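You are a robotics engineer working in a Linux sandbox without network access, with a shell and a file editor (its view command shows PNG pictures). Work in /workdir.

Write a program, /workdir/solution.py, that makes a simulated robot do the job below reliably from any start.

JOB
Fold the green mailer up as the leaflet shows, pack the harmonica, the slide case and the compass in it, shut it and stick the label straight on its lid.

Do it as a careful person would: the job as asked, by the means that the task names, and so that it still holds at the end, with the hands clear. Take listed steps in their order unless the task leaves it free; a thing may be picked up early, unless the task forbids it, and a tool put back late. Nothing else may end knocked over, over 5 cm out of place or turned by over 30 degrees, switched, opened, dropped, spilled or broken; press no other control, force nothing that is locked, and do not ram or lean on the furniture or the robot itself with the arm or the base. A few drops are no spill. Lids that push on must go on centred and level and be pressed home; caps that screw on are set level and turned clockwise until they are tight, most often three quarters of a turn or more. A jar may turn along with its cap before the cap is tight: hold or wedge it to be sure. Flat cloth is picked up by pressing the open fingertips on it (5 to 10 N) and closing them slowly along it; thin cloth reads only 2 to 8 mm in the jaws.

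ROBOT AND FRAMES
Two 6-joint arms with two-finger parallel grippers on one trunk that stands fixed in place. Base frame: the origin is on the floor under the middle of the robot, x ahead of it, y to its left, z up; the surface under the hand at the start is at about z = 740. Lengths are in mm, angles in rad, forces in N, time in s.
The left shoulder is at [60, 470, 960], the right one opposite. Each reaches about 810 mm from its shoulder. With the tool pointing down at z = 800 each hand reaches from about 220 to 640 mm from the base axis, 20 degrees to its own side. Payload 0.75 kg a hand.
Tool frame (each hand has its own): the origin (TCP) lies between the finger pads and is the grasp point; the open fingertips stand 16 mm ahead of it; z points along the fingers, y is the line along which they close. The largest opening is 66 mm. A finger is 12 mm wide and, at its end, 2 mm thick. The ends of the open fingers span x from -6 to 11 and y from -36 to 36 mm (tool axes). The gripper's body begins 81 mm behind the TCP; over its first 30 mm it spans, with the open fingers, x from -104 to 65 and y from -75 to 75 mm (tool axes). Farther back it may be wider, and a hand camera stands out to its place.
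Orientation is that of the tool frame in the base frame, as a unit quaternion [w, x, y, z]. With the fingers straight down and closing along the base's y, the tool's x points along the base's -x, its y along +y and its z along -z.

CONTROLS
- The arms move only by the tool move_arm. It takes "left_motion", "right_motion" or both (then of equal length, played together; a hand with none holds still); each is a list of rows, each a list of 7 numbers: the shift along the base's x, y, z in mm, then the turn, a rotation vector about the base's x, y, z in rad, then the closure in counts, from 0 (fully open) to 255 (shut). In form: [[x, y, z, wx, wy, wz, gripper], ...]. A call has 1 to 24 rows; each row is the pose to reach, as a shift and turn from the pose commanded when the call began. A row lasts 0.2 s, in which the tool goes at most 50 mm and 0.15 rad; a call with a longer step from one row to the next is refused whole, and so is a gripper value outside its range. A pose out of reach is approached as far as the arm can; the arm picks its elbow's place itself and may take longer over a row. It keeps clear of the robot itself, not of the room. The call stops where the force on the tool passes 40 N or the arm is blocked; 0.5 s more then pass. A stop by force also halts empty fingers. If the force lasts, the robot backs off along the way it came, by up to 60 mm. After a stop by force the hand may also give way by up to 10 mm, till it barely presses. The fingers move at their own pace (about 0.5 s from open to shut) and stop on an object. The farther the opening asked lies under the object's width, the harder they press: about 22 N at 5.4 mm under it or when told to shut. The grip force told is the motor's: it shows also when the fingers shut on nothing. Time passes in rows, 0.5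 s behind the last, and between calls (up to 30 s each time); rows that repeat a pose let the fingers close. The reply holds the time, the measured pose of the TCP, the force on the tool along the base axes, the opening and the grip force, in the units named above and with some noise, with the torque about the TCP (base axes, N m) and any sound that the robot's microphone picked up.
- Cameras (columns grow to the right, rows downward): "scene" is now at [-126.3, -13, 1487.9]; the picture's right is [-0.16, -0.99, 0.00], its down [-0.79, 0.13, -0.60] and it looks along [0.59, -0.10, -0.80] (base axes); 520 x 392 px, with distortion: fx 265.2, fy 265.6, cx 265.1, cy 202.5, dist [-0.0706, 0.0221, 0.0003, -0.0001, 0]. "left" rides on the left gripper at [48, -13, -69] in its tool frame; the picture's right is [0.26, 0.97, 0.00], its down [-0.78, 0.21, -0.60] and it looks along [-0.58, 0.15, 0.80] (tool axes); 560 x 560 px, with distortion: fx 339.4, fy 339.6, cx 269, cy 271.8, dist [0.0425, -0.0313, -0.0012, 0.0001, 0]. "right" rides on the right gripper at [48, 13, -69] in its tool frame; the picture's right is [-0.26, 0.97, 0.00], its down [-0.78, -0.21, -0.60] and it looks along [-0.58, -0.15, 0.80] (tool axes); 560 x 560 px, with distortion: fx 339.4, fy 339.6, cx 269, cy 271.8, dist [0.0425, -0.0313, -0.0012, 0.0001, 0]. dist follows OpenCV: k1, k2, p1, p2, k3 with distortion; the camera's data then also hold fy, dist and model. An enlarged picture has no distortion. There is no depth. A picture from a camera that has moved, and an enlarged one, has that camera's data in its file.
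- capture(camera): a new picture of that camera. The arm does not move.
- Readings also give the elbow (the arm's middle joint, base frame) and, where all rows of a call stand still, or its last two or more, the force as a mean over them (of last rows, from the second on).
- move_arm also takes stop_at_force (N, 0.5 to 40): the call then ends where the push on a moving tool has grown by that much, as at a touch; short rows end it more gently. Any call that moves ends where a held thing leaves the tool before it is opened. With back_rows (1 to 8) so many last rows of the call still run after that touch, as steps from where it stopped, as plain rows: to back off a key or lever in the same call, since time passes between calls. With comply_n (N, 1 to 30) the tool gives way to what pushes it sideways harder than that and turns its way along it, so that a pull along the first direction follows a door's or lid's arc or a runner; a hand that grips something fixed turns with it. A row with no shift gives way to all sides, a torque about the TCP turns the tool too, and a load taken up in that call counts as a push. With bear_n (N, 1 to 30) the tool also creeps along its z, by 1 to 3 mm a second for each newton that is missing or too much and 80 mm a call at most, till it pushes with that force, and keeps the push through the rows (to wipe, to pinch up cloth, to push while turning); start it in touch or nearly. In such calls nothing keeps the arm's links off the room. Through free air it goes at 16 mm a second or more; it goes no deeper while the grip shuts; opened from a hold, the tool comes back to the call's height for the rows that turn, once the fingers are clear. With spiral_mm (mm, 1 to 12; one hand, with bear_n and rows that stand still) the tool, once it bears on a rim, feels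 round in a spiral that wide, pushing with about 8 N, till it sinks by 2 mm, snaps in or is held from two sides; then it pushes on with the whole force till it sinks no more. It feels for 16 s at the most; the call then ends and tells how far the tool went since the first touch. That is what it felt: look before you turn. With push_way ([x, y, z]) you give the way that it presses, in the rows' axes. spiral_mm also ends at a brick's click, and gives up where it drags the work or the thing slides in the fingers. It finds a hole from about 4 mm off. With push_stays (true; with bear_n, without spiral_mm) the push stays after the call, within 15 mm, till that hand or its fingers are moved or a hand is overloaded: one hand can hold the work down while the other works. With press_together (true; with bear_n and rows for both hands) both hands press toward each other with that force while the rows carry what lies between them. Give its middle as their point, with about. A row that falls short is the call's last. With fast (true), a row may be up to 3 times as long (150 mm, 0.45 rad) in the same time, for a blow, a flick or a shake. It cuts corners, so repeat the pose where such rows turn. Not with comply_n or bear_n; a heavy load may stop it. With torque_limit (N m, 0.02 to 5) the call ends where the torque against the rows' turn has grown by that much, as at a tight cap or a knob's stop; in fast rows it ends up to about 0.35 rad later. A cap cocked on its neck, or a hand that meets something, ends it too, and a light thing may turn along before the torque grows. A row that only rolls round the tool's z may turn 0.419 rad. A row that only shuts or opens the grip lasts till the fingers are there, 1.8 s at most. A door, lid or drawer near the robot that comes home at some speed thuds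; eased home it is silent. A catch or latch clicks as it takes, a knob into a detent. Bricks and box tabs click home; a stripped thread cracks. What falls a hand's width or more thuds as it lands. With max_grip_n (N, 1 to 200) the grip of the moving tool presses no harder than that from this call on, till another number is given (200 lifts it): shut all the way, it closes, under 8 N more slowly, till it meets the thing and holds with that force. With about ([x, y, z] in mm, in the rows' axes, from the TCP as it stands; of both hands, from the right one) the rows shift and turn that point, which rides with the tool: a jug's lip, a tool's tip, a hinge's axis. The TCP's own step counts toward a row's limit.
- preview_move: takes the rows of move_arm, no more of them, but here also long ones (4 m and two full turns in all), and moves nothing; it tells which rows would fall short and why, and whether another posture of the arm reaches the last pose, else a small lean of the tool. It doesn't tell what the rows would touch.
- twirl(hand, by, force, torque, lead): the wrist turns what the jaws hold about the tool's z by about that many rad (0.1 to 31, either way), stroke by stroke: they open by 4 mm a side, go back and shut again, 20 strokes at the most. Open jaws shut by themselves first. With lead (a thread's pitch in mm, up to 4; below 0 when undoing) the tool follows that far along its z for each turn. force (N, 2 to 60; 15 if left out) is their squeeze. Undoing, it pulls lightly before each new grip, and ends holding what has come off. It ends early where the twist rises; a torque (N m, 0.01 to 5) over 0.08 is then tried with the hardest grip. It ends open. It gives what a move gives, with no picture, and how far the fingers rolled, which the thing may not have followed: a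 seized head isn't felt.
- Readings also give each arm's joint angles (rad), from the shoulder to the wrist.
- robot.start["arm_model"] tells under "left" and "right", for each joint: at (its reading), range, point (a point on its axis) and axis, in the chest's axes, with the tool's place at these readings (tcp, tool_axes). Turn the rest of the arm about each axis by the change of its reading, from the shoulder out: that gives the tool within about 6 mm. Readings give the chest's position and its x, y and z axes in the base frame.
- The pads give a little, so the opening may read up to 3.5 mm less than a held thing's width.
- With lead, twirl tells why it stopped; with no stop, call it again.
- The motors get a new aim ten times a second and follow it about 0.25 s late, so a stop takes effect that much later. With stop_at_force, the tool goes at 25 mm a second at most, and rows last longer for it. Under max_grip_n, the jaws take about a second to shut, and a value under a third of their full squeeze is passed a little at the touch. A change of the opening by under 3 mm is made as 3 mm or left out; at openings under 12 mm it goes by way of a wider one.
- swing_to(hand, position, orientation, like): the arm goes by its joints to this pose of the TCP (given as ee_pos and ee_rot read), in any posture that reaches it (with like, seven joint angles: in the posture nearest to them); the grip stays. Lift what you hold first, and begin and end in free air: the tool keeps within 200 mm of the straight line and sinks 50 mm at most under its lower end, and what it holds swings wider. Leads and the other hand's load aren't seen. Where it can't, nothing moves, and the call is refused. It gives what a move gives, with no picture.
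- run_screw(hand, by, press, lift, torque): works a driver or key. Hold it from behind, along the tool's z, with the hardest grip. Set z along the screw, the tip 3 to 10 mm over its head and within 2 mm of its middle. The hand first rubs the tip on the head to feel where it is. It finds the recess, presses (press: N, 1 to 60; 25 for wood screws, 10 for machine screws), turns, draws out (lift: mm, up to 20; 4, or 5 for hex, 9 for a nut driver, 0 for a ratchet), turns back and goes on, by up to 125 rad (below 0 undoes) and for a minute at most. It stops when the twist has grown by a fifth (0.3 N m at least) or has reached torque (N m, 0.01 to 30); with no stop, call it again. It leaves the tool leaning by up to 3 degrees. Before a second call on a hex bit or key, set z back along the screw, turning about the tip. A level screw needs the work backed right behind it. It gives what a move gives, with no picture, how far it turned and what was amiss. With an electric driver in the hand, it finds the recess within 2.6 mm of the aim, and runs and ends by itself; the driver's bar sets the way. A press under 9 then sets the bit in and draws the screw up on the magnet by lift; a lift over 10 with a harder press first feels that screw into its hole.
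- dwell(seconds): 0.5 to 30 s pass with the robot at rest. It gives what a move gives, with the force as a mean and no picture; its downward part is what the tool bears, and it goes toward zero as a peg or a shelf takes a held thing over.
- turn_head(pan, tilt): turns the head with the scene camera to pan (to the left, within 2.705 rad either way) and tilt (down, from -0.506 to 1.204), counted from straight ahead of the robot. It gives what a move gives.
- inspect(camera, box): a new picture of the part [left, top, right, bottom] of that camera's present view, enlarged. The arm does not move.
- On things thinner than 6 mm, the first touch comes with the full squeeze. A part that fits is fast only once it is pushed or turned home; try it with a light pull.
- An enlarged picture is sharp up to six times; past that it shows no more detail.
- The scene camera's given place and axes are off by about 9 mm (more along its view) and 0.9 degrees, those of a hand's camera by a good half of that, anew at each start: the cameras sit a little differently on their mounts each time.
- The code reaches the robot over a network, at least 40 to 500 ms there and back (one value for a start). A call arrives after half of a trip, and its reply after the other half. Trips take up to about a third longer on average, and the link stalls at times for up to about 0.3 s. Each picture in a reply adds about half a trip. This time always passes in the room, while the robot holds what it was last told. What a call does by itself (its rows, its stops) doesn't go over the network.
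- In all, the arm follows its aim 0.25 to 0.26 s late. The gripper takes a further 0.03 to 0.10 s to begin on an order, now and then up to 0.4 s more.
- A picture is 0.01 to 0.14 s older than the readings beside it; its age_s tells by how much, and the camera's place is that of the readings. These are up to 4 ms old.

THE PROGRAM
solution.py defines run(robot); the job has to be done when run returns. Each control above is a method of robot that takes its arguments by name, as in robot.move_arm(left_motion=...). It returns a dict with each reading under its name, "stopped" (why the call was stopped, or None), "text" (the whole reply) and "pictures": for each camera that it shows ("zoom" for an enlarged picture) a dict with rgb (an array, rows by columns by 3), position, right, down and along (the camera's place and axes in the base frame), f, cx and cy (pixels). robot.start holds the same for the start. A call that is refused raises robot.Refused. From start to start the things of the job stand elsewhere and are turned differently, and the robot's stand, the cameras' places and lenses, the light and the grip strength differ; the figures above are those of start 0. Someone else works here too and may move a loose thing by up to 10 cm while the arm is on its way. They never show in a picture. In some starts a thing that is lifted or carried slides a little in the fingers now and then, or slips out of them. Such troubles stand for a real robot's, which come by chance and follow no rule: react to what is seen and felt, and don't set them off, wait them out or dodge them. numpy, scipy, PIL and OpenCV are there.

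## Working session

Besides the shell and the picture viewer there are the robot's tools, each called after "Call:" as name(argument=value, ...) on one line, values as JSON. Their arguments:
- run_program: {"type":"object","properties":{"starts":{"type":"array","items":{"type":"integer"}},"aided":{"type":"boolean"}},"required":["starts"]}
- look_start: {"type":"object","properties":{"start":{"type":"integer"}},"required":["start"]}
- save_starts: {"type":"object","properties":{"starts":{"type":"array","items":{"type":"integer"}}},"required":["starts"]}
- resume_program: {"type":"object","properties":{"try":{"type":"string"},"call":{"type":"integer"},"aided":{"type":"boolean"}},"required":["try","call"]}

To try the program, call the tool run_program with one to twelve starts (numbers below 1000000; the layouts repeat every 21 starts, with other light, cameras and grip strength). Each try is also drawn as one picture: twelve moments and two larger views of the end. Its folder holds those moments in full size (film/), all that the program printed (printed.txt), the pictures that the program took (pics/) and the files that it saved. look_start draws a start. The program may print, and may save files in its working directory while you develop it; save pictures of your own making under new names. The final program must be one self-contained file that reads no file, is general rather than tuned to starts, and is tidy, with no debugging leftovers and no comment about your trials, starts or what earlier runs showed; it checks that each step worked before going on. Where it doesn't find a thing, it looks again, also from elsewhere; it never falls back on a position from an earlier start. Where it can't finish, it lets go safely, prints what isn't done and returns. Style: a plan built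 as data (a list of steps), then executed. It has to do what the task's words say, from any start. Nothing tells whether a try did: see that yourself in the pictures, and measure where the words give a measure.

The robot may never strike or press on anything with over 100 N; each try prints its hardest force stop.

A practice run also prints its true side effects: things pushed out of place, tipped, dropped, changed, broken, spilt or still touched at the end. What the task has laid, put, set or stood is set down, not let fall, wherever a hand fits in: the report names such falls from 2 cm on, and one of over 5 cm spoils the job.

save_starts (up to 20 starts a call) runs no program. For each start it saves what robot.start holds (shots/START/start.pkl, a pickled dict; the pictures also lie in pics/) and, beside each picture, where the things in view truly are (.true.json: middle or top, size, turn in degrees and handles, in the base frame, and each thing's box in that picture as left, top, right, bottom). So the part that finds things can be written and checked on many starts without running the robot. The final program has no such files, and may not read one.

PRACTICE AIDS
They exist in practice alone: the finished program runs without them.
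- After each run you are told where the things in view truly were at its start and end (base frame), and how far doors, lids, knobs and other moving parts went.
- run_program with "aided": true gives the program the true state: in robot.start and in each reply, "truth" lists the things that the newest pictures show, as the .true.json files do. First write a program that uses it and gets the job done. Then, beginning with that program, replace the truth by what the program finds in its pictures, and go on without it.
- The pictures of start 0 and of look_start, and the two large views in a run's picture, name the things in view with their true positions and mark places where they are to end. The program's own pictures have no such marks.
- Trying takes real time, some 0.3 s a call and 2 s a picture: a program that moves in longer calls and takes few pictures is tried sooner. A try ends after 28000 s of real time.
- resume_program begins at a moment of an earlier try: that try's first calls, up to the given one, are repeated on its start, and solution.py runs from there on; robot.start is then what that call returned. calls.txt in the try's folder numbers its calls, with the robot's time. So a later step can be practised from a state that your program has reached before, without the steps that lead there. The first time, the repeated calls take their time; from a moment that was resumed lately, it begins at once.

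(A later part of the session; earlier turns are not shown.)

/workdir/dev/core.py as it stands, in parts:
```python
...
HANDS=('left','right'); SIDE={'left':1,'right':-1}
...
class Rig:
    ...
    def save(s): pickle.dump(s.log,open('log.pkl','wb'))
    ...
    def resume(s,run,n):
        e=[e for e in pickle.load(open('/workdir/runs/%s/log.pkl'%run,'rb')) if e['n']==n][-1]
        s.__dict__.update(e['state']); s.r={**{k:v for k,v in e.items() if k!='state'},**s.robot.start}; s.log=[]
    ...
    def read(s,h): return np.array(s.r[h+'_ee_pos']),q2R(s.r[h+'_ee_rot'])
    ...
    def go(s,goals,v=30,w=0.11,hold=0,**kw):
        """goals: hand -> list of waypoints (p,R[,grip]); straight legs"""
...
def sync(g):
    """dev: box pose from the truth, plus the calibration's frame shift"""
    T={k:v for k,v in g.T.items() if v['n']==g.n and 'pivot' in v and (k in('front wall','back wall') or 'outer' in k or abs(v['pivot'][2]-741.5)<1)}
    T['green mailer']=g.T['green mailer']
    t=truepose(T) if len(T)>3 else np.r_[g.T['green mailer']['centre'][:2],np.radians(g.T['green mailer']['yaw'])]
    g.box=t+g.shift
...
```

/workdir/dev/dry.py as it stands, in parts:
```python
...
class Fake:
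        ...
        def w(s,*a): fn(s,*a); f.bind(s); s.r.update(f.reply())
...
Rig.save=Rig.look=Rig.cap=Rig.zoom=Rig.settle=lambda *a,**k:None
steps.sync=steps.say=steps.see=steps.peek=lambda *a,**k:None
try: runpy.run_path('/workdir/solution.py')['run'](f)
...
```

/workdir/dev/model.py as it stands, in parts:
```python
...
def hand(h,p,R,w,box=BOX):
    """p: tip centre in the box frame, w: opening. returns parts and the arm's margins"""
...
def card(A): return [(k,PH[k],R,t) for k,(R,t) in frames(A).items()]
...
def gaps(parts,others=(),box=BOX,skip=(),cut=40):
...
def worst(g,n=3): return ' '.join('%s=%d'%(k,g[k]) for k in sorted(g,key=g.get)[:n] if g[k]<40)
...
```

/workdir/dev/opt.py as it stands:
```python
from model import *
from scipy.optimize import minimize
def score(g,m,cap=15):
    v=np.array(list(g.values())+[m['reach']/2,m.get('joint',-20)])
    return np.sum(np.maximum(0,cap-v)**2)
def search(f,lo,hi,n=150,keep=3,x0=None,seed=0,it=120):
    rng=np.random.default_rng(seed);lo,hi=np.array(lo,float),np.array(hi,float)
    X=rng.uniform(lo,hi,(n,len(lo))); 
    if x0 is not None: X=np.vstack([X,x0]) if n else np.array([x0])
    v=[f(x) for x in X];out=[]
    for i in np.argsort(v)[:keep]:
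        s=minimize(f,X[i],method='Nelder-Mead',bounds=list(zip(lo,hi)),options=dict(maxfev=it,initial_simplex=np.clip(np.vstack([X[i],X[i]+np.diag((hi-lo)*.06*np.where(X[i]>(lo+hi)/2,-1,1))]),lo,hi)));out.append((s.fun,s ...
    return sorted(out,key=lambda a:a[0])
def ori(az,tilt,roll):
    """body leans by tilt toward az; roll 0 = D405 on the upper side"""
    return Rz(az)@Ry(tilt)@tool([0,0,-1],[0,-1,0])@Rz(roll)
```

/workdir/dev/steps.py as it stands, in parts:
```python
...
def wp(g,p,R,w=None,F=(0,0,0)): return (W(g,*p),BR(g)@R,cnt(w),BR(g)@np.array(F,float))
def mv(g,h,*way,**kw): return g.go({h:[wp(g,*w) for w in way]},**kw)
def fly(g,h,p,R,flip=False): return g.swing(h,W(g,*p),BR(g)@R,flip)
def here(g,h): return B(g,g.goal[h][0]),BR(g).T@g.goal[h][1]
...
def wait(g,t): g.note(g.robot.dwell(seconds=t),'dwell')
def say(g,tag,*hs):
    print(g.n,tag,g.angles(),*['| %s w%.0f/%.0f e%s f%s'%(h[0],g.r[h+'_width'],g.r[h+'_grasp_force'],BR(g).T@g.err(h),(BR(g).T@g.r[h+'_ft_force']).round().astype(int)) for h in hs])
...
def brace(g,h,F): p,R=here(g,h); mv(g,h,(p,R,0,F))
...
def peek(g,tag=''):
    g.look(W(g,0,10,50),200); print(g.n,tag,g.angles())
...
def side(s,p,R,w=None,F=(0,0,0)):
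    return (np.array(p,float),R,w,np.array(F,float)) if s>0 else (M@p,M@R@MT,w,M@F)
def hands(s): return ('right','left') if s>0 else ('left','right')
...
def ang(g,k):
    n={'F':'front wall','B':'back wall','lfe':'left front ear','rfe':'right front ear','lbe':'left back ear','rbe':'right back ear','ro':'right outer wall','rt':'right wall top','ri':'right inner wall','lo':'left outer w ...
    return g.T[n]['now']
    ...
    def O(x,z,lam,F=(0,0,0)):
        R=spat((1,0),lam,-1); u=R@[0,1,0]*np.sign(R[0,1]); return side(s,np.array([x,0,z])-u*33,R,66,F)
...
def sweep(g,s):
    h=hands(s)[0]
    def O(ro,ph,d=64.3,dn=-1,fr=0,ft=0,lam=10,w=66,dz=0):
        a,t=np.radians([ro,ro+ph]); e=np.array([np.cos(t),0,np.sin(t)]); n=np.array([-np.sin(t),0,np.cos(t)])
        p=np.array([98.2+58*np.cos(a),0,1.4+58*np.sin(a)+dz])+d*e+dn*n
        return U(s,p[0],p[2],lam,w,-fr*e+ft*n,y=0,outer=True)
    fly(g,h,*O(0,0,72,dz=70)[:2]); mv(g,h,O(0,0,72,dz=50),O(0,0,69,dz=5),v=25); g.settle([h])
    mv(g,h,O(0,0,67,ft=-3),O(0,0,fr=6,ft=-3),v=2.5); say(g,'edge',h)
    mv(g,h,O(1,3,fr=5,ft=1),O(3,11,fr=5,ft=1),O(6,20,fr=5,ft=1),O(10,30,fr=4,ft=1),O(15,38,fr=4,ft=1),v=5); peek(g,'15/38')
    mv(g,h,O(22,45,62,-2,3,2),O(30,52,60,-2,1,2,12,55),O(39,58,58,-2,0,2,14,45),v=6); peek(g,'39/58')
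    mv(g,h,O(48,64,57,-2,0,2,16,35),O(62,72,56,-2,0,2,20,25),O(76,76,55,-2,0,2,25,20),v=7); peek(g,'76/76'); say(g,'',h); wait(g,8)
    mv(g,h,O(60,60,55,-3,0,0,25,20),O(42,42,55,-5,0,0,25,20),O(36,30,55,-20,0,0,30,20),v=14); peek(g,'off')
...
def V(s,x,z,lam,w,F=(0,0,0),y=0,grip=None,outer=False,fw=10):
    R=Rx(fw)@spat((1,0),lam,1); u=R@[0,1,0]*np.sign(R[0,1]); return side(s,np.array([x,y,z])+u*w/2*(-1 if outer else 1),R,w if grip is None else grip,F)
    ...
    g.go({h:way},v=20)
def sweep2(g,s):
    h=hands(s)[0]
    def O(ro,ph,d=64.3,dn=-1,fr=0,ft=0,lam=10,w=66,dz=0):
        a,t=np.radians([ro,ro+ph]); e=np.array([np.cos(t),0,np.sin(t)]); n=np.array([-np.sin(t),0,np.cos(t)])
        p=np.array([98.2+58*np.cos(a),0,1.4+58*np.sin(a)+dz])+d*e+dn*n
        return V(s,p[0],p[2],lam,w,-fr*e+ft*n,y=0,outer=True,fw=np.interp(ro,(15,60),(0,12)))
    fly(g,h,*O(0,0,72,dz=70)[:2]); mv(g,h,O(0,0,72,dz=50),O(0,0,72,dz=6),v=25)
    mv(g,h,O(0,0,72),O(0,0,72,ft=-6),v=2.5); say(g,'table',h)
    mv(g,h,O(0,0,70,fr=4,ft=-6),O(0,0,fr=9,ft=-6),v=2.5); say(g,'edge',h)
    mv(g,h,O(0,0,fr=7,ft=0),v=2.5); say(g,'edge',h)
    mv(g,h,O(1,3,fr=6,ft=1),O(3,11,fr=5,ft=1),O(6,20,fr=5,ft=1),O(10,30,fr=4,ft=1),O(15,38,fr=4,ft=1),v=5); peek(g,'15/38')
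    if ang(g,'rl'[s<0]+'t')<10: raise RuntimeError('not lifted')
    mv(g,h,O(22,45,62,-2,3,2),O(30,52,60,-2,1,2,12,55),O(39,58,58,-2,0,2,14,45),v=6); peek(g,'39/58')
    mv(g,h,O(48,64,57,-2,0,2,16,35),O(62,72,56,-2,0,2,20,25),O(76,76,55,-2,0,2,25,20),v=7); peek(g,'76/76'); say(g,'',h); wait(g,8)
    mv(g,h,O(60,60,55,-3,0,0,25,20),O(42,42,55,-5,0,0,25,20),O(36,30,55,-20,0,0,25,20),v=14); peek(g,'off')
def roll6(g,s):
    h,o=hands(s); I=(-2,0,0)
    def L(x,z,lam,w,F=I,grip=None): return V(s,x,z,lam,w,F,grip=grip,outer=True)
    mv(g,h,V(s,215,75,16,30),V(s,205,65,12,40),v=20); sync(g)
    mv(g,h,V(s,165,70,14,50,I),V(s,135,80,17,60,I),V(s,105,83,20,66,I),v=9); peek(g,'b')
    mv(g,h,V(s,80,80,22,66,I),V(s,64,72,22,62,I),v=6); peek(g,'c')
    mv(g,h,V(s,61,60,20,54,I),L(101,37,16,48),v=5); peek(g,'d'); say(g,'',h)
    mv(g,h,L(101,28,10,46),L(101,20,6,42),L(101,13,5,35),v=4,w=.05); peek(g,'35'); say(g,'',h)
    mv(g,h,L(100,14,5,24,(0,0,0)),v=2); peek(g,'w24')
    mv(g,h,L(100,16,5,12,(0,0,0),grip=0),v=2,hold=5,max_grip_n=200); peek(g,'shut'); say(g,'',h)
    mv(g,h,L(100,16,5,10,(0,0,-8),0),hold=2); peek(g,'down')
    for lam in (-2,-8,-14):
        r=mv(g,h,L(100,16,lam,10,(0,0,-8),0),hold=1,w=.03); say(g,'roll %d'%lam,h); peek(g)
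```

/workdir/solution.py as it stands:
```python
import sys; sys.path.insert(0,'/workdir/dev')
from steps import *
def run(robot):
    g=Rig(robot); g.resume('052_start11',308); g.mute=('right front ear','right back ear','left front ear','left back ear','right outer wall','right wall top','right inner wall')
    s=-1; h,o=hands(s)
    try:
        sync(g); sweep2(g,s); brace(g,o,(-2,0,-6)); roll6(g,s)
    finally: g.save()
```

Call:
resume_program(try="052_start11", call=308, aided=true)

```text
start 11: the program crashed; ended at 900 s after 7 calls; force stops 0; side effects: ml box right side is still touched; ml box right inner is still touched; picture: runs/053_start11/film.png
truly, at the start (base frame, mm): green mailer middle [356.0, -4.0, 741.0], turned -90.0 degrees; harmonica middle [379.0, -297.0, 757.0], turned 5.0 degrees; green mailer inside top [360.0, -4.0, 743.0], turned -90.0 degrees; slide case middle [365.0, -468.0, 756.0], turned 6.0 degrees; compass middle [402.0, -382.0, 756.0], turned -18.0 degrees; label middle [367.0, 372.0, 815.0], turned -97.0 degrees; green mailer front wall middle [271.0, -4.0, 741.0], turned to 0.0 degrees (shut 90.0, open 0.0); green mailer left front ear middle [272.0, 116.0, 741.0], turned to -0.0 degrees (shut 90.0, open 0.0); green mailer left outer wall middle [357.0, 123.0, 741.0], turned to -0.0 degrees (shut 90.0, open 0.0); green mailer right front ear middle [271.0, -123.0, 741.0], turned to -0.0 degrees (shut 90.0, open 0.0); green mailer back wall middle [442.0, -5.0, 741.0], turned to -0.0 degrees (shut 90.0, open 0.0); green mailer right outer wall middle [355.0, -132.0, 741.0], turned to -0.0 degrees (shut 90.0, open 0.0); green mailer left wall top middle [357.0, 156.0, 741.0], turned to 0.0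 degrees (shut 90.0, open 0.0); green mailer left back ear middle [441.0, 115.0, 741.0], turned to 0.0 degrees (shut 90.0, open 0.0); green mailer right wall top middle [355.0, -164.0, 741.0], turned to 0.0 degrees (shut 90.0, open 0.0); green mailer left inner wall middle [357.0, 187.0, 741.0], turned to 0.0 degrees (shut 90.0, open 0.0)
truly, at the end (base frame, mm): green mailer middle [367.0, -67.0, 741.0], turned -90.0 degrees; harmonica middle [378.0, -297.0, 757.0], turned 5.0 degrees; green mailer inside top [371.0, -67.0, 743.0], turned -90.0 degrees; slide case middle [365.0, -468.0, 756.0], turned 6.0 degrees; compass middle [402.0, -382.0, 756.0], turned -18.0 degrees; label middle [367.0, 372.0, 815.0], turned -97.0 degrees; green mailer right wall top middle [366.0, -161.0, 800.0], turned to 79.4 degrees (shut 90.0, open 0.0); green mailer right inner wall middle [366.0, -158.0, 772.0], turned to 100.9 degrees (shut 90.0, open 0.0); green mailer right outer wall middle [366.0, -165.0, 771.0], turned to 90.4 degrees (shut 90.0, open 0.0); green mailer right front ear middle [334.0, -162.0, 770.0], turned to 90.0 degrees (shut 90.0, open 0.0); green mailer right back ear middle [398.0, -162.0, 769.0], turned to 90.0 degrees (shut 90.0, open 0.0); green mailer left wall top middle [368.0, 93.0, 742.0], turned to -0.6 degrees (shut 90.0, open 0.0); green mailer left front ear middle [334.0, 35.0, 770.0], turned to 73.2 degrees (shut 90.0, open 0.0); green mailer right lid wing middle [422.0, -176.0, 855.0], turned to -1.2 degrees (shut 90.0, open 0.0); green mailer left lid wing middle [424.0, 41.0, 855.0], turned to -1.1 degrees (shut 90.0, open 0.0); green mailer left back ear middle [401.0, 38.0, 769.0], turned to 65.5 degrees (shut 90.0, open 0.0)
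truly, parts that move: green mailer front wall turns from 90 (shut) to 0 (open) degrees: 0 at the start, 0 to 88 on the way, 88 at the end; green mailer left front ear turns from 90 (shut) to 0 (open) degrees: -0 at the start, -0 to 73.2 on the way, 73.2 at the end; green mailer left outer wall turns from 90 (shut) to 0 (open) degrees: -0 at the start, -0 to 0.6 on the way, 0.6 at the end; green mailer right front ear turns from 90 (shut) to 0 (open) degrees: -0 at the start, -0 to 90 on the way, 90 at the end; green mailer back wall turns from 90 (shut) to 0 (open) degrees: -0 at the start, -0 to 91.3 on the way, 91 at the end; green mailer right outer wall turns from 90 (shut) to 0 (open) degrees: -0 at the start, -0 to 90.4 on the way, 90.4 at the end; green mailer left wall top turns from 90 (shut) to 0 (open) degrees: 0 at the start, -0.6 to 0.3 on the way, -0.6 at the end; green mailer left back ear turns from 90 (shut) to 0 (open) degrees: 0 at the start, 0 to 65.5 on the way, 65.5 at the end
311 table box 367,-66,741,-90/0  | l w66/0 e[ 0.3 -3.1  0.2] f[ 2  2 14]
312 edge box 367,-66,741,-90/0  | l w66/0 e[ 2.2 -3.3  0.5] f[-16  -7  10]
313 edge box 367,-67,741,-90/0  | l w66/0 e[ 2.9 -2.3  1.8] f[-11  -4  -2]
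315 15/38 box 367,-67,741,-90/0 
Traceback (most recent call last):
  File "solution.py", line 7, in run
    sync(g); sweep2(g,s); brace(g,o,(-2,0,-6)); roll6(g,s)
             ~~~~~~^^^^^
  File "/workdir/dev/steps.py", line 256, in sweep2
    if ang(g,'rl'[s<0]+'t')<10: raise RuntimeError('not lifted')
                                ^^^^^^^^^^^^^^^^^^^^^^^^^^^^^^^^
RuntimeError: not lifted
```

```bash
cd /workdir; python - <<'E'
s=open('dev/steps.py').read()
s=s.replace("""    mv(g,h,O(0,0,72),O(0,0,72,ft=-6),v=2.5); say(g,'table',h)
    mv(g,h,O(0,0,70,fr=4,ft=-6),O(0,0,fr=9,ft=-6),v=2.5); say(g,'edge',h)
    mv(g,h,O(0,0,fr=7,ft=0),v=2.5); say(g,'edge',h)
    mv(g,h,O(1,3,fr=6,ft=1),O(3,11,fr=5,ft=1),O(6,20,fr=5,ft=1),O(10,30,fr=4,ft=1),O(15,38,fr=4,ft=1),v=5); peek(g,'15/38')""","""    mv(g,h,O(0,0,72),O(0,0,72,ft=-5),v=2.5); say(g,'table',h)
    mv(g,h,O(0,0,70,fr=2,ft=-3),O(0,0,fr=12,ft=-3),v=2.5); say(g,'edge',h,hands(s)[1])
    mv(g,h,O(0,0,fr=12,ft=1),v=2.5); say(g,'edge',h); peek(g)
    mv(g,h,O(1,3,fr=11,ft=2),O(3,11,fr=9,ft=1),v=4); say(g,'3/11',h); peek(g)
    mv(g,h,O(6,20,fr=7,ft=1),O(10,30,fr=5,ft=1),O(15,38,fr=4,ft=1),v=5); peek(g,'15/38')""")
open('dev/steps.py','w').write(s)
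E
sed -i 's/sync(g); sweep2/sync(g); brace(g,o,(-6,0,-6)); sweep2/' solution.py
```

```text
(no output)
```

Call:
resume_program(try="052_start11", call=308, aided=true)

```text
start 11: the program crashed; ended at 901 s after 11 calls; force stops 0; side effects: ml box right side is still touched; ml box right inner is still touched; picture: runs/054_start11/film.png
truly, at the start (base frame, mm): green mailer middle [356.0, -4.0, 741.0], turned -90.0 degrees; harmonica middle [379.0, -297.0, 757.0], turned 5.0 degrees; green mailer inside top [360.0, -4.0, 743.0], turned -90.0 degrees; slide case middle [365.0, -468.0, 756.0], turned 6.0 degrees; compass middle [402.0, -382.0, 756.0], turned -18.0 degrees; label middle [367.0, 372.0, 815.0], turned -97.0 degrees; green mailer front wall middle [271.0, -4.0, 741.0], turned to 0.0 degrees (shut 90.0, open 0.0); green mailer left front ear middle [272.0, 116.0, 741.0], turned to -0.0 degrees (shut 90.0, open 0.0); green mailer left outer wall middle [357.0, 123.0, 741.0], turned to -0.0 degrees (shut 90.0, open 0.0); green mailer right front ear middle [271.0, -123.0, 741.0], turned to -0.0 degrees (shut 90.0, open 0.0); green mailer back wall middle [442.0, -5.0, 741.0], turned to -0.0 degrees (shut 90.0, open 0.0); green mailer right outer wall middle [355.0, -132.0, 741.0], turned to -0.0 degrees (shut 90.0, open 0.0); green mailer left wall top middle [357.0, 156.0, 741.0], turned to 0.0 degrees (shut 90.0, open 0.0); green mailer left back ear middle [441.0, 115.0, 741.0], turned to 0.0 degrees (shut 90.0, open 0.0); green mailer right wall top middle [355.0, -164.0, 741.0], turned to 0.0 degrees (shut 90.0, open 0.0); green mailer left inner wall middle [357.0, 187.0, 741.0], turned to 0.0 degrees (shut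 90.0, open 0.0)
truly, at the end (base frame, mm): green mailer middle [363.0, -59.0, 742.0], turned -89.0 degrees; harmonica middle [378.0, -297.0, 757.0], turned 5.0 degrees; green mailer inside top [367.0, -58.0, 744.0], turned -89.0 degrees; slide case middle [365.0, -468.0, 756.0], turned 6.0 degrees; compass middle [402.0, -382.0, 756.0], turned -18.0 degrees; label middle [367.0, 372.0, 815.0], turned -97.0 degrees; green mailer right wall top middle [365.0, -153.0, 802.0], turned to 79.2 degrees (shut 90.0, open 0.0); green mailer right inner wall middle [365.0, -150.0, 774.0], turned to 101.1 degrees (shut 90.0, open 0.0); green mailer right outer wall middle [365.0, -157.0, 772.0], turned to 89.9 degrees (shut 90.0, open 0.0); green mailer right front ear middle [332.0, -154.0, 771.0], turned to 89.5 degrees (shut 90.0, open 0.0); green mailer right back ear middle [396.0, -153.0, 770.0], turned to 89.6 degrees (shut 90.0, open 0.0); green mailer left lid wing middle [416.0, 52.0, 855.0], turned to -1.1 degrees (shut 90.0, open 0.0); green mailer left back ear middle [394.0, 48.0, 769.0], turned to 65.4 degrees (shut 90.0, open 0.0); green mailer left front ear middle [327.0, 43.0, 770.0], turned to 73.2 degrees (shut 90.0, open 0.0); green mailer left wall top middle [360.0, 101.0, 742.0], turned to 6.5 degrees (shut 90.0, open 0.0); green mailer right lid wing middle [421.0, -165.0, 857.0], turned to -1.2 degrees (shut 90.0, open 0.0)
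truly, parts that move: green mailer front wall turns from 90 (shut) to 0 (open) degrees: 0 at the start, 0 to 88 on the way, 88 at the end; green mailer left front ear turns from 90 (shut) to 0 (open) degrees: -0 at the start, -0 to 73.2 on the way, 73.2 at the end; green mailer left outer wall turns from 90 (shut) to 0 (open) degrees: -0 at the start, -0 to 1.2 on the way, 0.6 at the end; green mailer right front ear turns from 90 (shut) to 0 (open) degrees: -0 at the start, -0 to 90 on the way, 89.5 at the end; green mailer back wall turns from 90 (shut) to 0 (open) degrees: -0 at the start, -0 to 91 on the way, 91 at the end; green mailer right outer wall turns from 90 (shut) to 0 (open) degrees: -0 at the start, -0 to 90.4 on the way, 89.9 at the end; green mailer left wall top turns from 90 (shut) to 0 (open) degrees: 0 at the start, -0.1 to 8.3 on the way, 6.5 at the end; green mailer left back ear turns from 90 (shut) to 0 (open) degrees: 0 at the start, 0 to 65.4 on the way, 65.4 at the end
312 table box 363,-57,743,-90/1  | l w66/0 e[-1.8 -1.2  0.2] f[ 1 -1 16]
313 edge box 367,-65,743,-89/1  | l w66/0 e[1.5 0.  0.4] f[-21  -4   6] | r w9/19 e[-3.7 -0.   2.3] f[9 0 3]
314 edge box 367,-66,743,-89/1  | l w66/0 e[ 2.4 -0.6  1.1] f[-15   0  -4]
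315  box 367,-67,742,-89/1 
316 3/11 box 368,-67,742,-89/0 lt=8 li=7 | l w66/1 e[ 3.1 -0.2 -1.4] f[-8  2 -3]
317  box 368,-67,742,-89/0 lt=8 li=8
319 15/38 box 363,-59,742,-89/0 lt=6
Traceback (most recent call last):
  File "solution.py", line 7, in run
    sync(g); brace(g,o,(-6,0,-6)); sweep2(g,s); brace(g,o,(-2,0,-6)); roll6(g,s)
                                   ~~~~~~^^^^^
  File "/workdir/dev/steps.py", line 257, in sweep2
    if ang(g,'rl'[s<0]+'t')<10: raise RuntimeError('not lifted')
                                ^^^^^^^^^^^^^^^^^^^^^^^^^^^^^^^^
RuntimeError: not lifted
```

```bash
cd /workdir
cat > dev/t2.py <<'E'
import sys; sys.path.insert(0,'/workdir/dev')
from steps import *
import model
from model import hand,gaps,card,worst
def chk(tag,A,box,SK=(),n=4,**hs):
    parts={h:hand(h,v[0],v[1],v[2] if len(v)>2 and v[2] is not None else 0,box) for h,v in hs.items()}
    for h,(P,m) in parts.items():
        oth=[p for k,(Q,_) in parts.items() if k!=h for p in Q]
        G=gaps(P,card(A)+oth,box)
        G={k:v for k,v in G.items() if not (k[2]=='f' and k.split('/')[1] in SK)}
        print(tag,h[0],'reach %d joint %d'%(m['reach'],m.get('joint',-99)),worst(G,n))
E
cat > dev/t1.py <<'E'
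import sys; sys.path.insert(0,'/workdir/dev')
from t2 import *
A=dict(F=88,B=90,lfe=152,lbe=152,ro=90,rt=80,ri=100,rfe=90,rbe=90)
for az,t,z in ((180,65,26),(180,62,22),(180,68,30),(188,60,25),(190,55,22),(180,60,18)):
    chk('%d %d %d'%(az,t,z),A,(365,-70,-np.pi/2),(),6,left=((-55,0,z),ori(az,t,0),66))
E
python dev/t1.py
```

```text
180 65 26 l reach 162 joint 21 l:f+/lw=-3 l:f+/lbe=-1 l:f-/lfe=-1 l:f+/B=2 l:f+/L=3 l:cam/lo=4
180 62 22 l reach 159 joint 22 l:f+/lw=-3 l:f+/lbe=-1 l:f-/lfe=-1 l:f+/B=1 l:f+/L=2 l:f-/F=3
180 68 30 l reach 163 joint 20 l:f+/lw=-3 l:f+/lbe=-1 l:f-/lfe=-1 l:cam/lo=2 l:cam/lt=2 l:f+/B=3
188 60 25 l reach 175 joint 24 l:f-/lfe=-4 l:f-/F=-4 l:f+/lbe=0 l:f+/lw=2 l:rail/lw=5 l:f+/L=7
190 55 22 l reach 173 joint 26 l:f-/F=-7 l:f-/lfe=-6 l:f+/lbe=0 l:rail/lw=1 l:f+/lw=3 l:f+/L=7
180 60 18 l reach 157 joint 22 l:f+/lw=-3 l:f+/lbe=-1 l:f-/lfe=-1 l:f+/B=0 l:f+/L=1 l:f-/F=2
```

```bash
cd /workdir; cat >> dev/steps.py <<'E'
def refold(g,s):
    h=hands(s)[0]
    def P(x,z,w,F=0): return side(s,(x,0,z),ori(0,65,0),w,(-F,0,0))
    fly(g,h,*P(150,110,0)[:2]); mv(g,h,P(145,80,54),P(135,30,54),v=25)
    mv(g,h,P(100,29,50,2),P(75,28,50,3),P(54,28,55,3),v=7); peek(g,'refold'); say(g,'',h); wait(g,16)
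    mv(g,h,P(80,29,52),P(115,30,50),P(150,90,50),v=14); peek(g,'refolded')
E
cat > solution.py <<'E'
import sys; sys.path.insert(0,'/workdir/dev')
from steps import *
def run(robot):
    g=Rig(robot); g.resume('052_start11',308); g.mute=('right front ear','right back ear','right outer wall','right wall top','right inner wall')
    s=-1; h,o=hands(s)
    try:
        sync(g); brace(g,o,(0,0,-6)); refold(g,s); sync(g); sweep2(g,s); roll6(g,s)
    finally: g.save()
E
sed -i "s/^steps.sync=steps.say/steps.ang=lambda *a:50\nsteps.sync=steps.say/" dev/dry.py; python dev/dry.py
```

```text
dry done
```

Call:
resume_program(try="052_start11", call=308, aided=true)

```text
start 11: the program crashed; ended at 930 s after 18 calls; force stops 0; side effects: ml box right side is still touched; ml box right inner is still touched; picture: runs/055_start11/film.png
truly, at the start (base frame, mm): green mailer middle [356.0, -4.0, 741.0], turned -90.0 degrees; harmonica middle [379.0, -297.0, 757.0], turned 5.0 degrees; green mailer inside top [360.0, -4.0, 743.0], turned -90.0 degrees; slide case middle [365.0, -468.0, 756.0], turned 6.0 degrees; compass middle [402.0, -382.0, 756.0], turned -18.0 degrees; label middle [367.0, 372.0, 815.0], turned -97.0 degrees; green mailer front wall middle [271.0, -4.0, 741.0], turned to 0.0 degrees (shut 90.0, open 0.0); green mailer left front ear middle [272.0, 116.0, 741.0], turned to -0.0 degrees (shut 90.0, open 0.0); green mailer left outer wall middle [357.0, 123.0, 741.0], turned to -0.0 degrees (shut 90.0, open 0.0); green mailer right front ear middle [271.0, -123.0, 741.0], turned to -0.0 degrees (shut 90.0, open 0.0); green mailer back wall middle [442.0, -5.0, 741.0], turned to -0.0 degrees (shut 90.0, open 0.0); green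 mailer right outer wall middle [355.0, -132.0, 741.0], turned to -0.0 degrees (shut 90.0, open 0.0); green mailer left wall top middle [357.0, 156.0, 741.0], turned to 0.0 degrees (shut 90.0, open 0.0); green mailer left back ear middle [441.0, 115.0, 741.0], turned to 0.0 degrees (shut 90.0, open 0.0); green mailer right wall top middle [355.0, -164.0, 741.0], turned to 0.0 degrees (shut 90.0, open 0.0); green mailer left inner wall middle [357.0, 187.0, 741.0], turned to 0.0 degrees (shut 90.0, open 0.0)
truly, at the end (base frame, mm): green mailer middle [368.0, -74.0, 741.0], turned -90.0 degrees; harmonica middle [378.0, -297.0, 757.0], turned 5.0 degrees; green mailer inside top [372.0, -74.0, 743.0], turned -90.0 degrees; slide case middle [365.0, -468.0, 756.0], turned 6.0 degrees; compass middle [402.0, -382.0, 756.0], turned -18.0 degrees; label middle [367.0, 372.0, 815.0], turned -97.0 degrees; green mailer right wall top middle [368.0, -168.0, 800.0], turned to 79.5 degrees (shut 90.0, open 0.0); green mailer right inner wall middle [368.0, -166.0, 772.0], turned to 100.9 degrees (shut 90.0, open 0.0); green mailer right outer wall middle [368.0, -172.0, 771.0], turned to 90.4 degrees (shut 90.0, open 0.0); green mailer right front ear middle [336.0, -169.0, 770.0], turned to 90.0 degrees (shut 90.0, open 0.0); green mailer right back ear middle [400.0, -169.0, 769.0], turned to 90.0 degrees (shut 90.0, open 0.0); green mailer left wall top middle [368.0, 86.0, 742.0], turned to -0.3 degrees (shut 90.0, open 0.0); green mailer right lid wing middle [424.0, -182.0, 855.0], turned to -1.2 degrees (shut 90.0, open 0.0); green mailer left inner wall middle [368.0, 118.0, 742.0], turned to -0.2 degrees (shut 90.0, open 0.0); green mailer left lid wing middle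 [424.0, 34.0, 855.0], turned to -1.1 degrees (shut 90.0, open 0.0); green mailer left outer wall middle [368.0, 54.0, 742.0], turned to 0.2 degrees (shut 90.0, open 0.0)
truly, parts that move: green mailer front wall turns from 90 (shut) to 0 (open) degrees: 0 at the start, 0 to 88 on the way, 88 at the end; green mailer left front ear turns from 90 (shut) to 0 (open) degrees: -0 at the start, -0 to 153.4 on the way, 91.8 at the end; green mailer left outer wall turns from 90 (shut) to 0 (open) degrees: -0 at the start, -0 to 4.4 on the way, 0.2 at the end; green mailer right front ear turns from 90 (shut) to 0 (open) degrees: -0 at the start, -0 to 90 on the way, 90 at the end; green mailer back wall turns from 90 (shut) to 0 (open) degrees: -0 at the start, -0 to 91 on the way, 91 at the end; green mailer right outer wall turns from 90 (shut) to 0 (open) degrees: -0 at the start, -0 to 90.4 on the way, 90.4 at the end; green mailer left wall top turns from 90 (shut) to 0 (open) degrees: 0 at the start, -0.3 to 5.1 on the way, -0.3 at the end; green mailer left back ear turns from 90 (shut) to 0 (open) degrees: 0 at the start, 0 to 148.4 on the way, 88.6 at the end
313 refold box 367,-67,742,-90/0 F=88 lfe=153 lbe=148
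313  box 367,-67,742,-90/0 F=88 lfe=153 lbe=148 | l w55/0 e[ 2.7 -3.1  0.2] f[-5 -3  4]
316 refolded box 367,-67,741,-90/0 
319 table box 367,-68,741,-90/0 lfe=92 | l w66/0 e[ 0.3 -1.   0.3] f[-1  0 14]
320 edge box 368,-72,741,-90/0 lfe=92 | l w66/0 e[ 7.4 -4.   0.7] f[-14  -3   5] | r w9/19 e[ 4.  -0.6 -0.9] f[ 2  0 13]
321 edge box 368,-74,741,-90/0 lfe=92 | l w66/0 e[ 8.6 -3.7  1.9] f[-13  -2  -4]
322  box 368,-74,741,-90/0 lfe=92
323 3/11 box 368,-74,741,-90/0 lfe=92 lo=4 lt=5 li=5 | l w66/0 e[ 8.8 -2.9  1.4] f[-3  1 -5]
324  box 368,-74,741,-90/0 lfe=92 lo=4 lt=5 li=5
326 15/38 box 368,-74,741,-90/0 
Traceback (most recent call last):
  File "solution.py", line 7, in run
    sync(g); brace(g,o,(0,0,-6)); refold(g,s); sync(g); sweep2(g,s); roll6(g,s)
                                                        ~~~~~~^^^^^
  File "/workdir/dev/steps.py", line 257, in sweep2
    if ang(g,'rl'[s<0]+'t')<10: raise RuntimeError('not lifted')
                                ^^^^^^^^^^^^^^^^^^^^^^^^^^^^^^^^
RuntimeError: not lifted
```

```bash
cd /workdir
python - <<'E'
s=open('dev/steps.py').read()
a=s.index('def sweep2'); b=s.index('def roll6')
t=s[a:b]
t=t.replace("mv(g,h,O(0,0,70","mv2(g,h,O(0,0,70").replace("mv(g,h,O(0,0,fr=12","mv2(g,h,O(0,0,fr=12").replace("mv(g,h,O(1,3","mv2(g,h,O(1,3").replace("mv(g,h,O(6,20","mv2(g,h,O(6,20").replace("mv(g,h,O(22","mv2(g,h,O(22").replace("mv(g,h,O(48","mv2(g,h,O(48")
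t=t.replace("O(1,3,fr=11,ft=2),O(3,11,fr=9,ft=1)","O(1,3,fr=11,ft=2),O(3,11,fr=10,ft=1)").replace("O(6,20,fr=7,ft=1),O(10,30,fr=5,ft=1),O(15,38,fr=4,ft=1)","O(6,20,fr=9,ft=1),O(10,30,fr=7,ft=1),O(15,38,fr=6,ft=1)")
s=s[:a]+t+s[b:]+'''def mv2(g,h,*way,**kw):
    o=HANDS[h=='left']; p,R=here(g,o); Fz=g.F[o][2]
    return g.go({h:[wp(g,*w) for w in way],o:[wp(g,p,R,None,(-.8*w[3][0],-.8*w[3][1],Fz)) for w in way]},**kw)
'''
open('dev/steps.py','w').write(s)
E
cat > solution.py <<'E'
import sys; sys.path.insert(0,'/workdir/dev')
from steps import *
def run(robot):
    g=Rig(robot); g.resume('055_start11',316); g.mute=('right front ear','right back ear','right outer wall','right wall top','right inner wall')
    s=-1; h,o=hands(s)
    try:
        sync(g); brace(g,o,(0,0,-9)); sweep2(g,s); brace(g,o,(-1,0,-9)); roll6(g,s)
    finally: g.save()
E
python dev/dry.py
```

```text
dry done
```

Call:
resume_program(try="055_start11", call=316, aided=true)

```text
start 11: the program crashed; ended at 932 s after 11 calls; force stops 0; side effects: ml box right side is still touched; ml box right inner is still touched; picture: runs/056_start11/film.png
truly, at the start (base frame, mm): green mailer middle [356.0, -4.0, 741.0], turned -90.0 degrees; harmonica middle [379.0, -297.0, 757.0], turned 5.0 degrees; green mailer inside top [360.0, -4.0, 743.0], turned -90.0 degrees; slide case middle [365.0, -468.0, 756.0], turned 6.0 degrees; compass middle [402.0, -382.0, 756.0], turned -18.0 degrees; label middle [367.0, 372.0, 815.0], turned -97.0 degrees; green mailer front wall middle [271.0, -4.0, 741.0], turned to 0.0 degrees (shut 90.0, open 0.0); green mailer left front ear middle [272.0, 116.0, 741.0], turned to -0.0 degrees (shut 90.0, open 0.0); green mailer left outer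 wall middle [357.0, 123.0, 741.0], turned to -0.0 degrees (shut 90.0, open 0.0); green mailer right front ear middle [271.0, -123.0, 741.0], turned to -0.0 degrees (shut 90.0, open 0.0); green mailer back wall middle [442.0, -5.0, 741.0], turned to -0.0 degrees (shut 90.0, open 0.0); green mailer right outer wall middle [355.0, -132.0, 741.0], turned to -0.0 degrees (shut 90.0, open 0.0); green mailer left wall top middle [357.0, 156.0, 741.0], turned to 0.0 degrees (shut 90.0, open 0.0); green mailer left back ear middle [441.0, 115.0, 741.0], turned to 0.0 degrees (shut 90.0, open 0.0); green mailer right wall top middle [355.0, -164.0, 741.0], turned to 0.0 degrees (shut 90.0, open 0.0); green mailer left inner wall middle [357.0, 187.0, 741.0], turned to 0.0 degrees (shut 90.0, open 0.0)
truly, at the end (base frame, mm): green mailer middle [366.0, -69.0, 741.0], turned -90.0 degrees; harmonica middle [378.0, -297.0, 757.0], turned 5.0 degrees; green mailer inside top [370.0, -69.0, 743.0], turned -90.0 degrees; slide case middle [365.0, -468.0, 756.0], turned 6.0 degrees; compass middle [402.0, -382.0, 756.0], turned -18.0 degrees; label middle [367.0, 372.0, 815.0], turned -97.0 degrees; green mailer right wall top middle [366.0, -163.0, 800.0], turned to 79.4 degrees (shut 90.0, open 0.0); green mailer right inner wall middle [366.0, -160.0, 772.0], turned to 100.9 degrees (shut 90.0, open 0.0); green mailer right outer wall middle [366.0, -167.0, 771.0], turned to 90.4 degrees (shut 90.0, open 0.0); green mailer right front ear middle [333.0, -163.0, 770.0], turned to 90.0 degrees (shut 90.0, open 0.0); green mailer right back ear middle [397.0, -164.0, 769.0], turned to 90.0 degrees (shut 90.0, open 0.0); green mailer left wall top middle [367.0, 91.0, 742.0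], turned to 3.4 degrees (shut 90.0, open 0.0); green mailer right lid wing middle [421.0, -177.0, 855.0], turned to -1.2 degrees (shut 90.0, open 0.0); green mailer left inner wall middle [368.0, 123.0, 743.0], turned to -1.6 degrees (shut 90.0, open 0.0); green mailer left lid wing middle [423.0, 39.0, 855.0], turned to -1.1 degrees (shut 90.0, open 0.0); green mailer left outer wall middle [367.0, 59.0, 742.0], turned to 0.0 degrees (shut 90.0, open 0.0)
truly, parts that move: green mailer front wall turns from 90 (shut) to 0 (open) degrees: 0 at the start, 0 to 88 on the way, 88 at the end; green mailer left front ear turns from 90 (shut) to 0 (open) degrees: -0 at the start, -0 to 153.4 on the way, 91.8 at the end; green mailer left outer wall turns from 90 (shut) to 0 (open) degrees: -0 at the start, -0 to 0.8 on the way, 0 at the end; green mailer right front ear turns from 90 (shut) to 0 (open) degrees: -0 at the start, -0 to 90 on the way, 90 at the end; green mailer back wall turns from 90 (shut) to 0 (open) degrees: -0 at the start, -0 to 91 on the way, 91 at the end; green mailer right outer wall turns from 90 (shut) to 0 (open) degrees: -0 at the start, -0 to 90.4 on the way, 90.4 at the end; green mailer left wall top turns from 90 (shut) to 0 (open) degrees: 0 at the start, 0 to 8.7 on the way, 3.4 at the end; green mailer left back ear turns from 90 (shut) to 0 (open) degrees: 0 at the start, 0 to 148.4 on the way, 148.4 at the end
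320 table box 367,-68,741,-90/0 lfe=92 | l w66/0 e[-0.3 -1.7  0.3] f[-2 -2 17]
321 edge box 367,-67,742,-90/0 lfe=92 | l w66/0 e[ 1.8 -2.5  1.1] f[-22  -5   6] | r w9/18 e[-1.9 -2.8  0.7] f[15 -3  2]
322 edge box 367,-67,742,-90/0 lfe=92 | l w66/0 e[ 2.3 -1.8  1.8] f[-17  -1  -3]
323  box 367,-67,742,-90/0 lfe=92
324 3/11 box 367,-68,742,-90/0 lfe=92 lt=9 li=9 | l w66/0 e[ 3.8 -0.6  0.3] f[-10   1  -3]
325  box 367,-68,742,-90/0 lfe=92 lt=9 li=9
327 15/38 box 366,-69,741,-90/0 lt=3
Traceback (most recent call last):
  File "solution.py", line 7, in run
    sync(g); brace(g,o,(0,0,-9)); sweep2(g,s); brace(g,o,(-1,0,-9)); roll6(g,s)
                                  ~~~~~~^^^^^
  File "/workdir/dev/steps.py", line 257, in sweep2
    if ang(g,'rl'[s<0]+'t')<10: raise RuntimeError('not lifted')
                                ^^^^^^^^^^^^^^^^^^^^^^^^^^^^^^^^
RuntimeError: not lifted
```

```bash
cd /workdir
cat >> dev/steps.py <<'E'
def pry(g,h,hinge,out,r,top,R,push=12,need=1,high=70,dwell=4):
    o=np.array([*out,0.]); c=np.r_[hinge,1.4]; f=R[:,1]*np.sign(R[:,1]@o)*33; side=6*abs(R[2,0])
    def P(th,dr=0,fr=0,ft=0,dn=-1,dz=0):
        t=np.radians(th); e=o*np.cos(t)+Z*np.sin(t); n=Z*np.cos(t)-o*np.sin(t)
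        return (c+(r+dr)*e+Z*(dz+side)+dn*n-f,R,66,-fr*e+ft*n)
    fly(g,h,*P(0,8,dz=high)[:2]); mv(g,h,P(0,8,dz=high*.7),P(0,8,dz=6),v=25)
    mv(g,h,P(0,8),P(0,8,0,-5),v=2.5); say(g,'table',h)
    mv2(g,h,P(0,6,2,-4),P(0,0,push,-4),v=2.5); say(g,'edge',h)
    mv2(g,h,*[P(t,0,np.interp(t,(0,40),(push,push*.75)),need) for t in np.linspace(0,top,int(top/8)+1)],v=5); say(g,'lift',h); peek(g)
    wait(g,dwell)
    mv2(g,h,P(top*.7,0,4),P(top*.5,4),P(top*.4,14),v=10); peek(g,'pried')
def sweep3(g,s):
    h=hands(s)[0]
    def O(ro,ph,d=64.3,dn=-1,fr=0,ft=0,lam=10,w=66,dz=0):
        a,t=np.radians([ro,ro+ph]); e=np.array([np.cos(t),0,np.sin(t)]); n=np.array([-np.sin(t),0,np.cos(t)])
        p=np.array([98.2+58*np.cos(a),0,1.4+58*np.sin(a)+dz])+d*e+dn*n
        return V(s,p[0],p[2],lam,w,-fr*e+ft*n,y=0,outer=True,fw=np.interp(ro,(15,60),(0,12)))
    pry(g,h,(s*159.6,0),(s,0),61,70,O(0,0)[1])
    mv(g,h,O(0,20,76,dz=-10),O(0,24,65,dz=-9),v=8)
    mv2(g,h,O(2,30,62,fr=3,ft=1,dz=-8),O(8,36,61,fr=3,ft=2,dz=-7),O(15,40,60,-2,2,2,dz=-5),v=5); peek(g,'15/40')
    mv2(g,h,O(22,45,59,-2,2,2,dz=-3),O(30,52,58,-2,1,2,12,55),O(39,58,57,-2,0,2,14,45),v=6); peek(g,'39/58')
    mv2(g,h,O(48,64,56,-2,0,2,16,35),O(62,72,55,-2,0,2,20,25),O(76,76,55,-2,0,2,25,20),v=7); peek(g,'76/76'); say(g,'',h); wait(g,8)
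    if ang(g,'rl'[s<0]+'o')<30: raise RuntimeError('not lifted')
    mv(g,h,O(60,60,55,-3,0,0,25,20),O(42,42,55,-5,0,0,25,20),O(36,30,55,-20,0,0,25,20),v=14); peek(g,'off')
E
sed -i 's/sweep2(g,s)/sweep3(g,s)/' solution.py; python dev/dry.py
```

```text
dry done
```

Call:
resume_program(try="055_start11", call=316, aided=true)

```text
start 11: the program ran to its end; ended at 991 s after 42 calls; force stops 0; side effects: ml box right side is still touched; ml box right inner is still touched; ml box left side is still touched; ml box left inner is still touched; picture: runs/057_start11/film.png
truly, at the start (base frame, mm): green mailer middle [356.0, -4.0, 741.0], turned -90.0 degrees; harmonica middle [379.0, -297.0, 757.0], turned 5.0 degrees; green mailer inside top [360.0, -4.0, 743.0], turned -90.0 degrees; slide case middle [365.0, -468.0, 756.0], turned 6.0 degrees; compass middle [402.0, -382.0, 756.0], turned -18.0 degrees; label middle [367.0, 372.0, 815.0], turned -97.0 degrees; green mailer front wall middle [271.0, -4.0, 741.0], turned to 0.0 degrees (shut 90.0, open 0.0); green mailer left front ear middle [272.0, 116.0, 741.0], turned to -0.0 degrees (shut 90.0, open 0.0); green mailer left outer wall middle [357.0, 123.0, 741.0], turned to -0.0 degrees (shut 90.0, open 0.0); green mailer right front ear middle [271.0, -123.0, 741.0], turned to -0.0 degrees (shut 90.0, open 0.0); green mailer back wall middle [442.0, -5.0, 741.0], turned to -0.0 degrees (shut 90.0, open 0.0); green mailer right outer wall middle [355.0, -132.0, 741.0], turned to -0.0 degrees (shut 90.0, open 0.0); green mailer left wall top middle [357.0, 156.0, 741.0], turned to 0.0 degrees (shut 90.0, open 0.0); green mailer left back ear middle [441.0, 115.0, 741.0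], turned to 0.0 degrees (shut 90.0, open 0.0); green mailer right wall top middle [355.0, -164.0, 741.0], turned to 0.0 degrees (shut 90.0, open 0.0); green mailer left inner wall middle [357.0, 187.0, 741.0], turned to 0.0 degrees (shut 90.0, open 0.0)
truly, at the end (base frame, mm): green mailer middle [365.0, -68.0, 742.0], turned -89.0 degrees; harmonica middle [378.0, -297.0, 757.0], turned 5.0 degrees; green mailer inside top [369.0, -68.0, 744.0], turned -89.0 degrees; slide case middle [365.0, -468.0, 756.0], turned 6.0 degrees; compass middle [402.0, -382.0, 756.0], turned -18.0 degrees; green mailer right wall top middle [366.0, -163.0, 800.0], turned to 79.5 degrees (shut 90.0, open 0.0); green mailer left outer wall middle [364.0, 30.0, 772.0], turned to 90.5 degrees (shut 90.0, open 0.0); green mailer left inner wall middle [364.0, 24.0, 776.0], turned to 117.5 degrees (shut 90.0, open 0.0); green mailer right inner wall middle [366.0, -160.0, 772.0], turned to 100.8 degrees (shut 90.0, open 0.0); green mailer left front ear middle [331.0, 27.0, 771.0], turned to 90.0 degrees (shut 90.0, open 0.0); green mailer right outer wall middle [366.0, -166.0, 771.0], turned to 90.4 degrees (shut 90.0, open 0.0); green mailer left wall top middle [364.0, 26.0, 803.0], turned to 62.2 degrees (shut 90.0, open 0.0); green mailer right front ear middle [333.0, -163.0, 770.0], turned to 90.0 degrees (shut 90.0, open 0.0); green mailer left back ear middle [395.0, 27.0, 770.0], turned to 90.0 degrees (shut 90.0, open 0.0); green mailer right back ear middle [397.0, -163.0, 769.0], turned to 89.9 degrees (shut 90.0, open 0.0); green mailer right lid wing middle [421.0, -176.0, 855.0], turned to -1.2 degrees (shut 90.0, open 0.0)
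truly, parts that move: green mailer front wall turns from 90 (shut) to 0 (open) degrees: 0 at the start, 0 to 88.1 on the way, 88.1 at the end; green mailer left front ear turns from 90 (shut) to 0 (open) degrees: -0 at the start, -0 to 91.9 on the way, 90 at the end; green mailer left outer wall turns from 90 (shut) to 0 (open) degrees: -0 at the start, -0 to 90.5 on the way, 90.5 at the end; green mailer right front ear turns from 90 (shut) to 0 (open) degrees: -0 at the start, -0 to 90 on the way, 90 at the end; green mailer back wall turns from 90 (shut) to 0 (open) degrees: -0 at the start, -0 to 90.7 on the way, 90.7 at the end; green mailer right outer wall turns from 90 (shut) to 0 (open) degrees: -0 at the start, -0 to 90.4 on the way, 90.4 at the end; green mailer left wall top turns from 90 (shut) to 0 (open) degrees: 0 at the start, 0 to 62.2 on the way, 62.2 at the end; green mailer left back ear turns from 90 (shut) to 0 (open) degrees: 0 at the start, 0 to 90.1 on the way, 90 at the end
320 table box 367,-68,741,-90/0 lfe=92 | l w66/0 e[-0.4 -1.4  0.3] f[-2 -2 17]
321 edge box 365,-64,742,-90/0 lbe=88 | l w66/0 e[-0.7 -2.1  0.5] f[-22  -7  10]
322 lift box 365,-69,741,-90/0 lfe=92 lt=15 lbe=88 li=52 | l w66/0 e[-1.6 -1.6 -3.8] f[-8 -3  4]
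323  box 365,-69,741,-90/0 lfe=92 lt=15 lbe=88 li=53
326 pried box 365,-69,741,-90/0 F=88 lt=4 li=30
329 15/40 box 366,-66,742,-90/0 lfe=92 lo=11 lt=9 li=43
331 39/58 box 366,-65,742,-90/0 lfe=92 lt=13 li=55
333 76/76 box 366,-66,741,-90/0 lfe=92 lo=75 lt=15 li=70
333  box 366,-66,741,-90/0 lfe=92 lo=75 lt=15 li=70 | l w20/0 e[-0.3  0.   0.4] f[-5 -4  2]
336 off box 366,-66,741,-90/0 lo=33 lt=2 li=34
340 b box 366,-66,741,-90/0 lfe=92 lo=71 lt=7 li=52
342 c box 366,-66,741,-90/0 lfe=92 lo=90 lt=12 lbe=90 li=69
344 d box 366,-66,741,-90/0 lfe=92 lo=90 lt=14 lbe=90 li=93
344  box 366,-66,741,-90/0 lfe=92 lo=90 lt=14 lbe=90 li=93 | l w48/0 e[2.6 1.5 5.1] f[-9 -4  4]
346 35 box 366,-68,741,-90/0 lfe=90 lo=89 lt=11 lbe=90 li=134
346  box 366,-68,741,-90/0 lfe=90 lo=89 lt=11 lbe=90 li=134 | l w33/1 e[2.4 1.1 3.8] f[-9 -3  5]
348 w24 box 365,-67,742,-89/0 lfe=90 lo=90 lt=25 lbe=90 li=135
350 shut box 364,-67,742,-89/0 lfe=90 lo=90 lt=58 lbe=90 li=122
350  box 364,-67,742,-89/0 lfe=90 lo=90 lt=58 lbe=90 li=122 | l w9/22 e[ 1.1 -2.7 -3.4] f[13  5 -1]
352 down box 364,-67,741,-89/0 lfe=90 lo=90 lt=59 lbe=90 li=120
353 roll -2 box 364,-67,741,-89/0 lfe=90 lo=90 lt=61 lbe=90 li=119 | l w8/21 e[ 1.5 -3.1 -3.3] f[-2 -2  6]
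354  box 364,-67,741,-89/0 lfe=90 lo=90 lt=61 lbe=90 li=119
355 roll -8 box 364,-67,741,-89/0 lfe=90 lo=90 lt=61 lbe=90 li=118 | l w10/25 e[ 1.1 -3.  -3.2] f[-11  -6   8]
356  box 364,-67,741,-89/0 lfe=90 lo=90 lt=61 lbe=90 li=118
357 roll -14 box 365,-68,742,-89/0 lfe=90 lo=90 lt=62 lbe=90 li=118 | l w15/25 e[-0.7 -2.5 -1.7] f[-14  -8   8]
358  box 365,-68,742,-89/0 lfe=90 lo=90 lt=62 lbe=90 li=118
```

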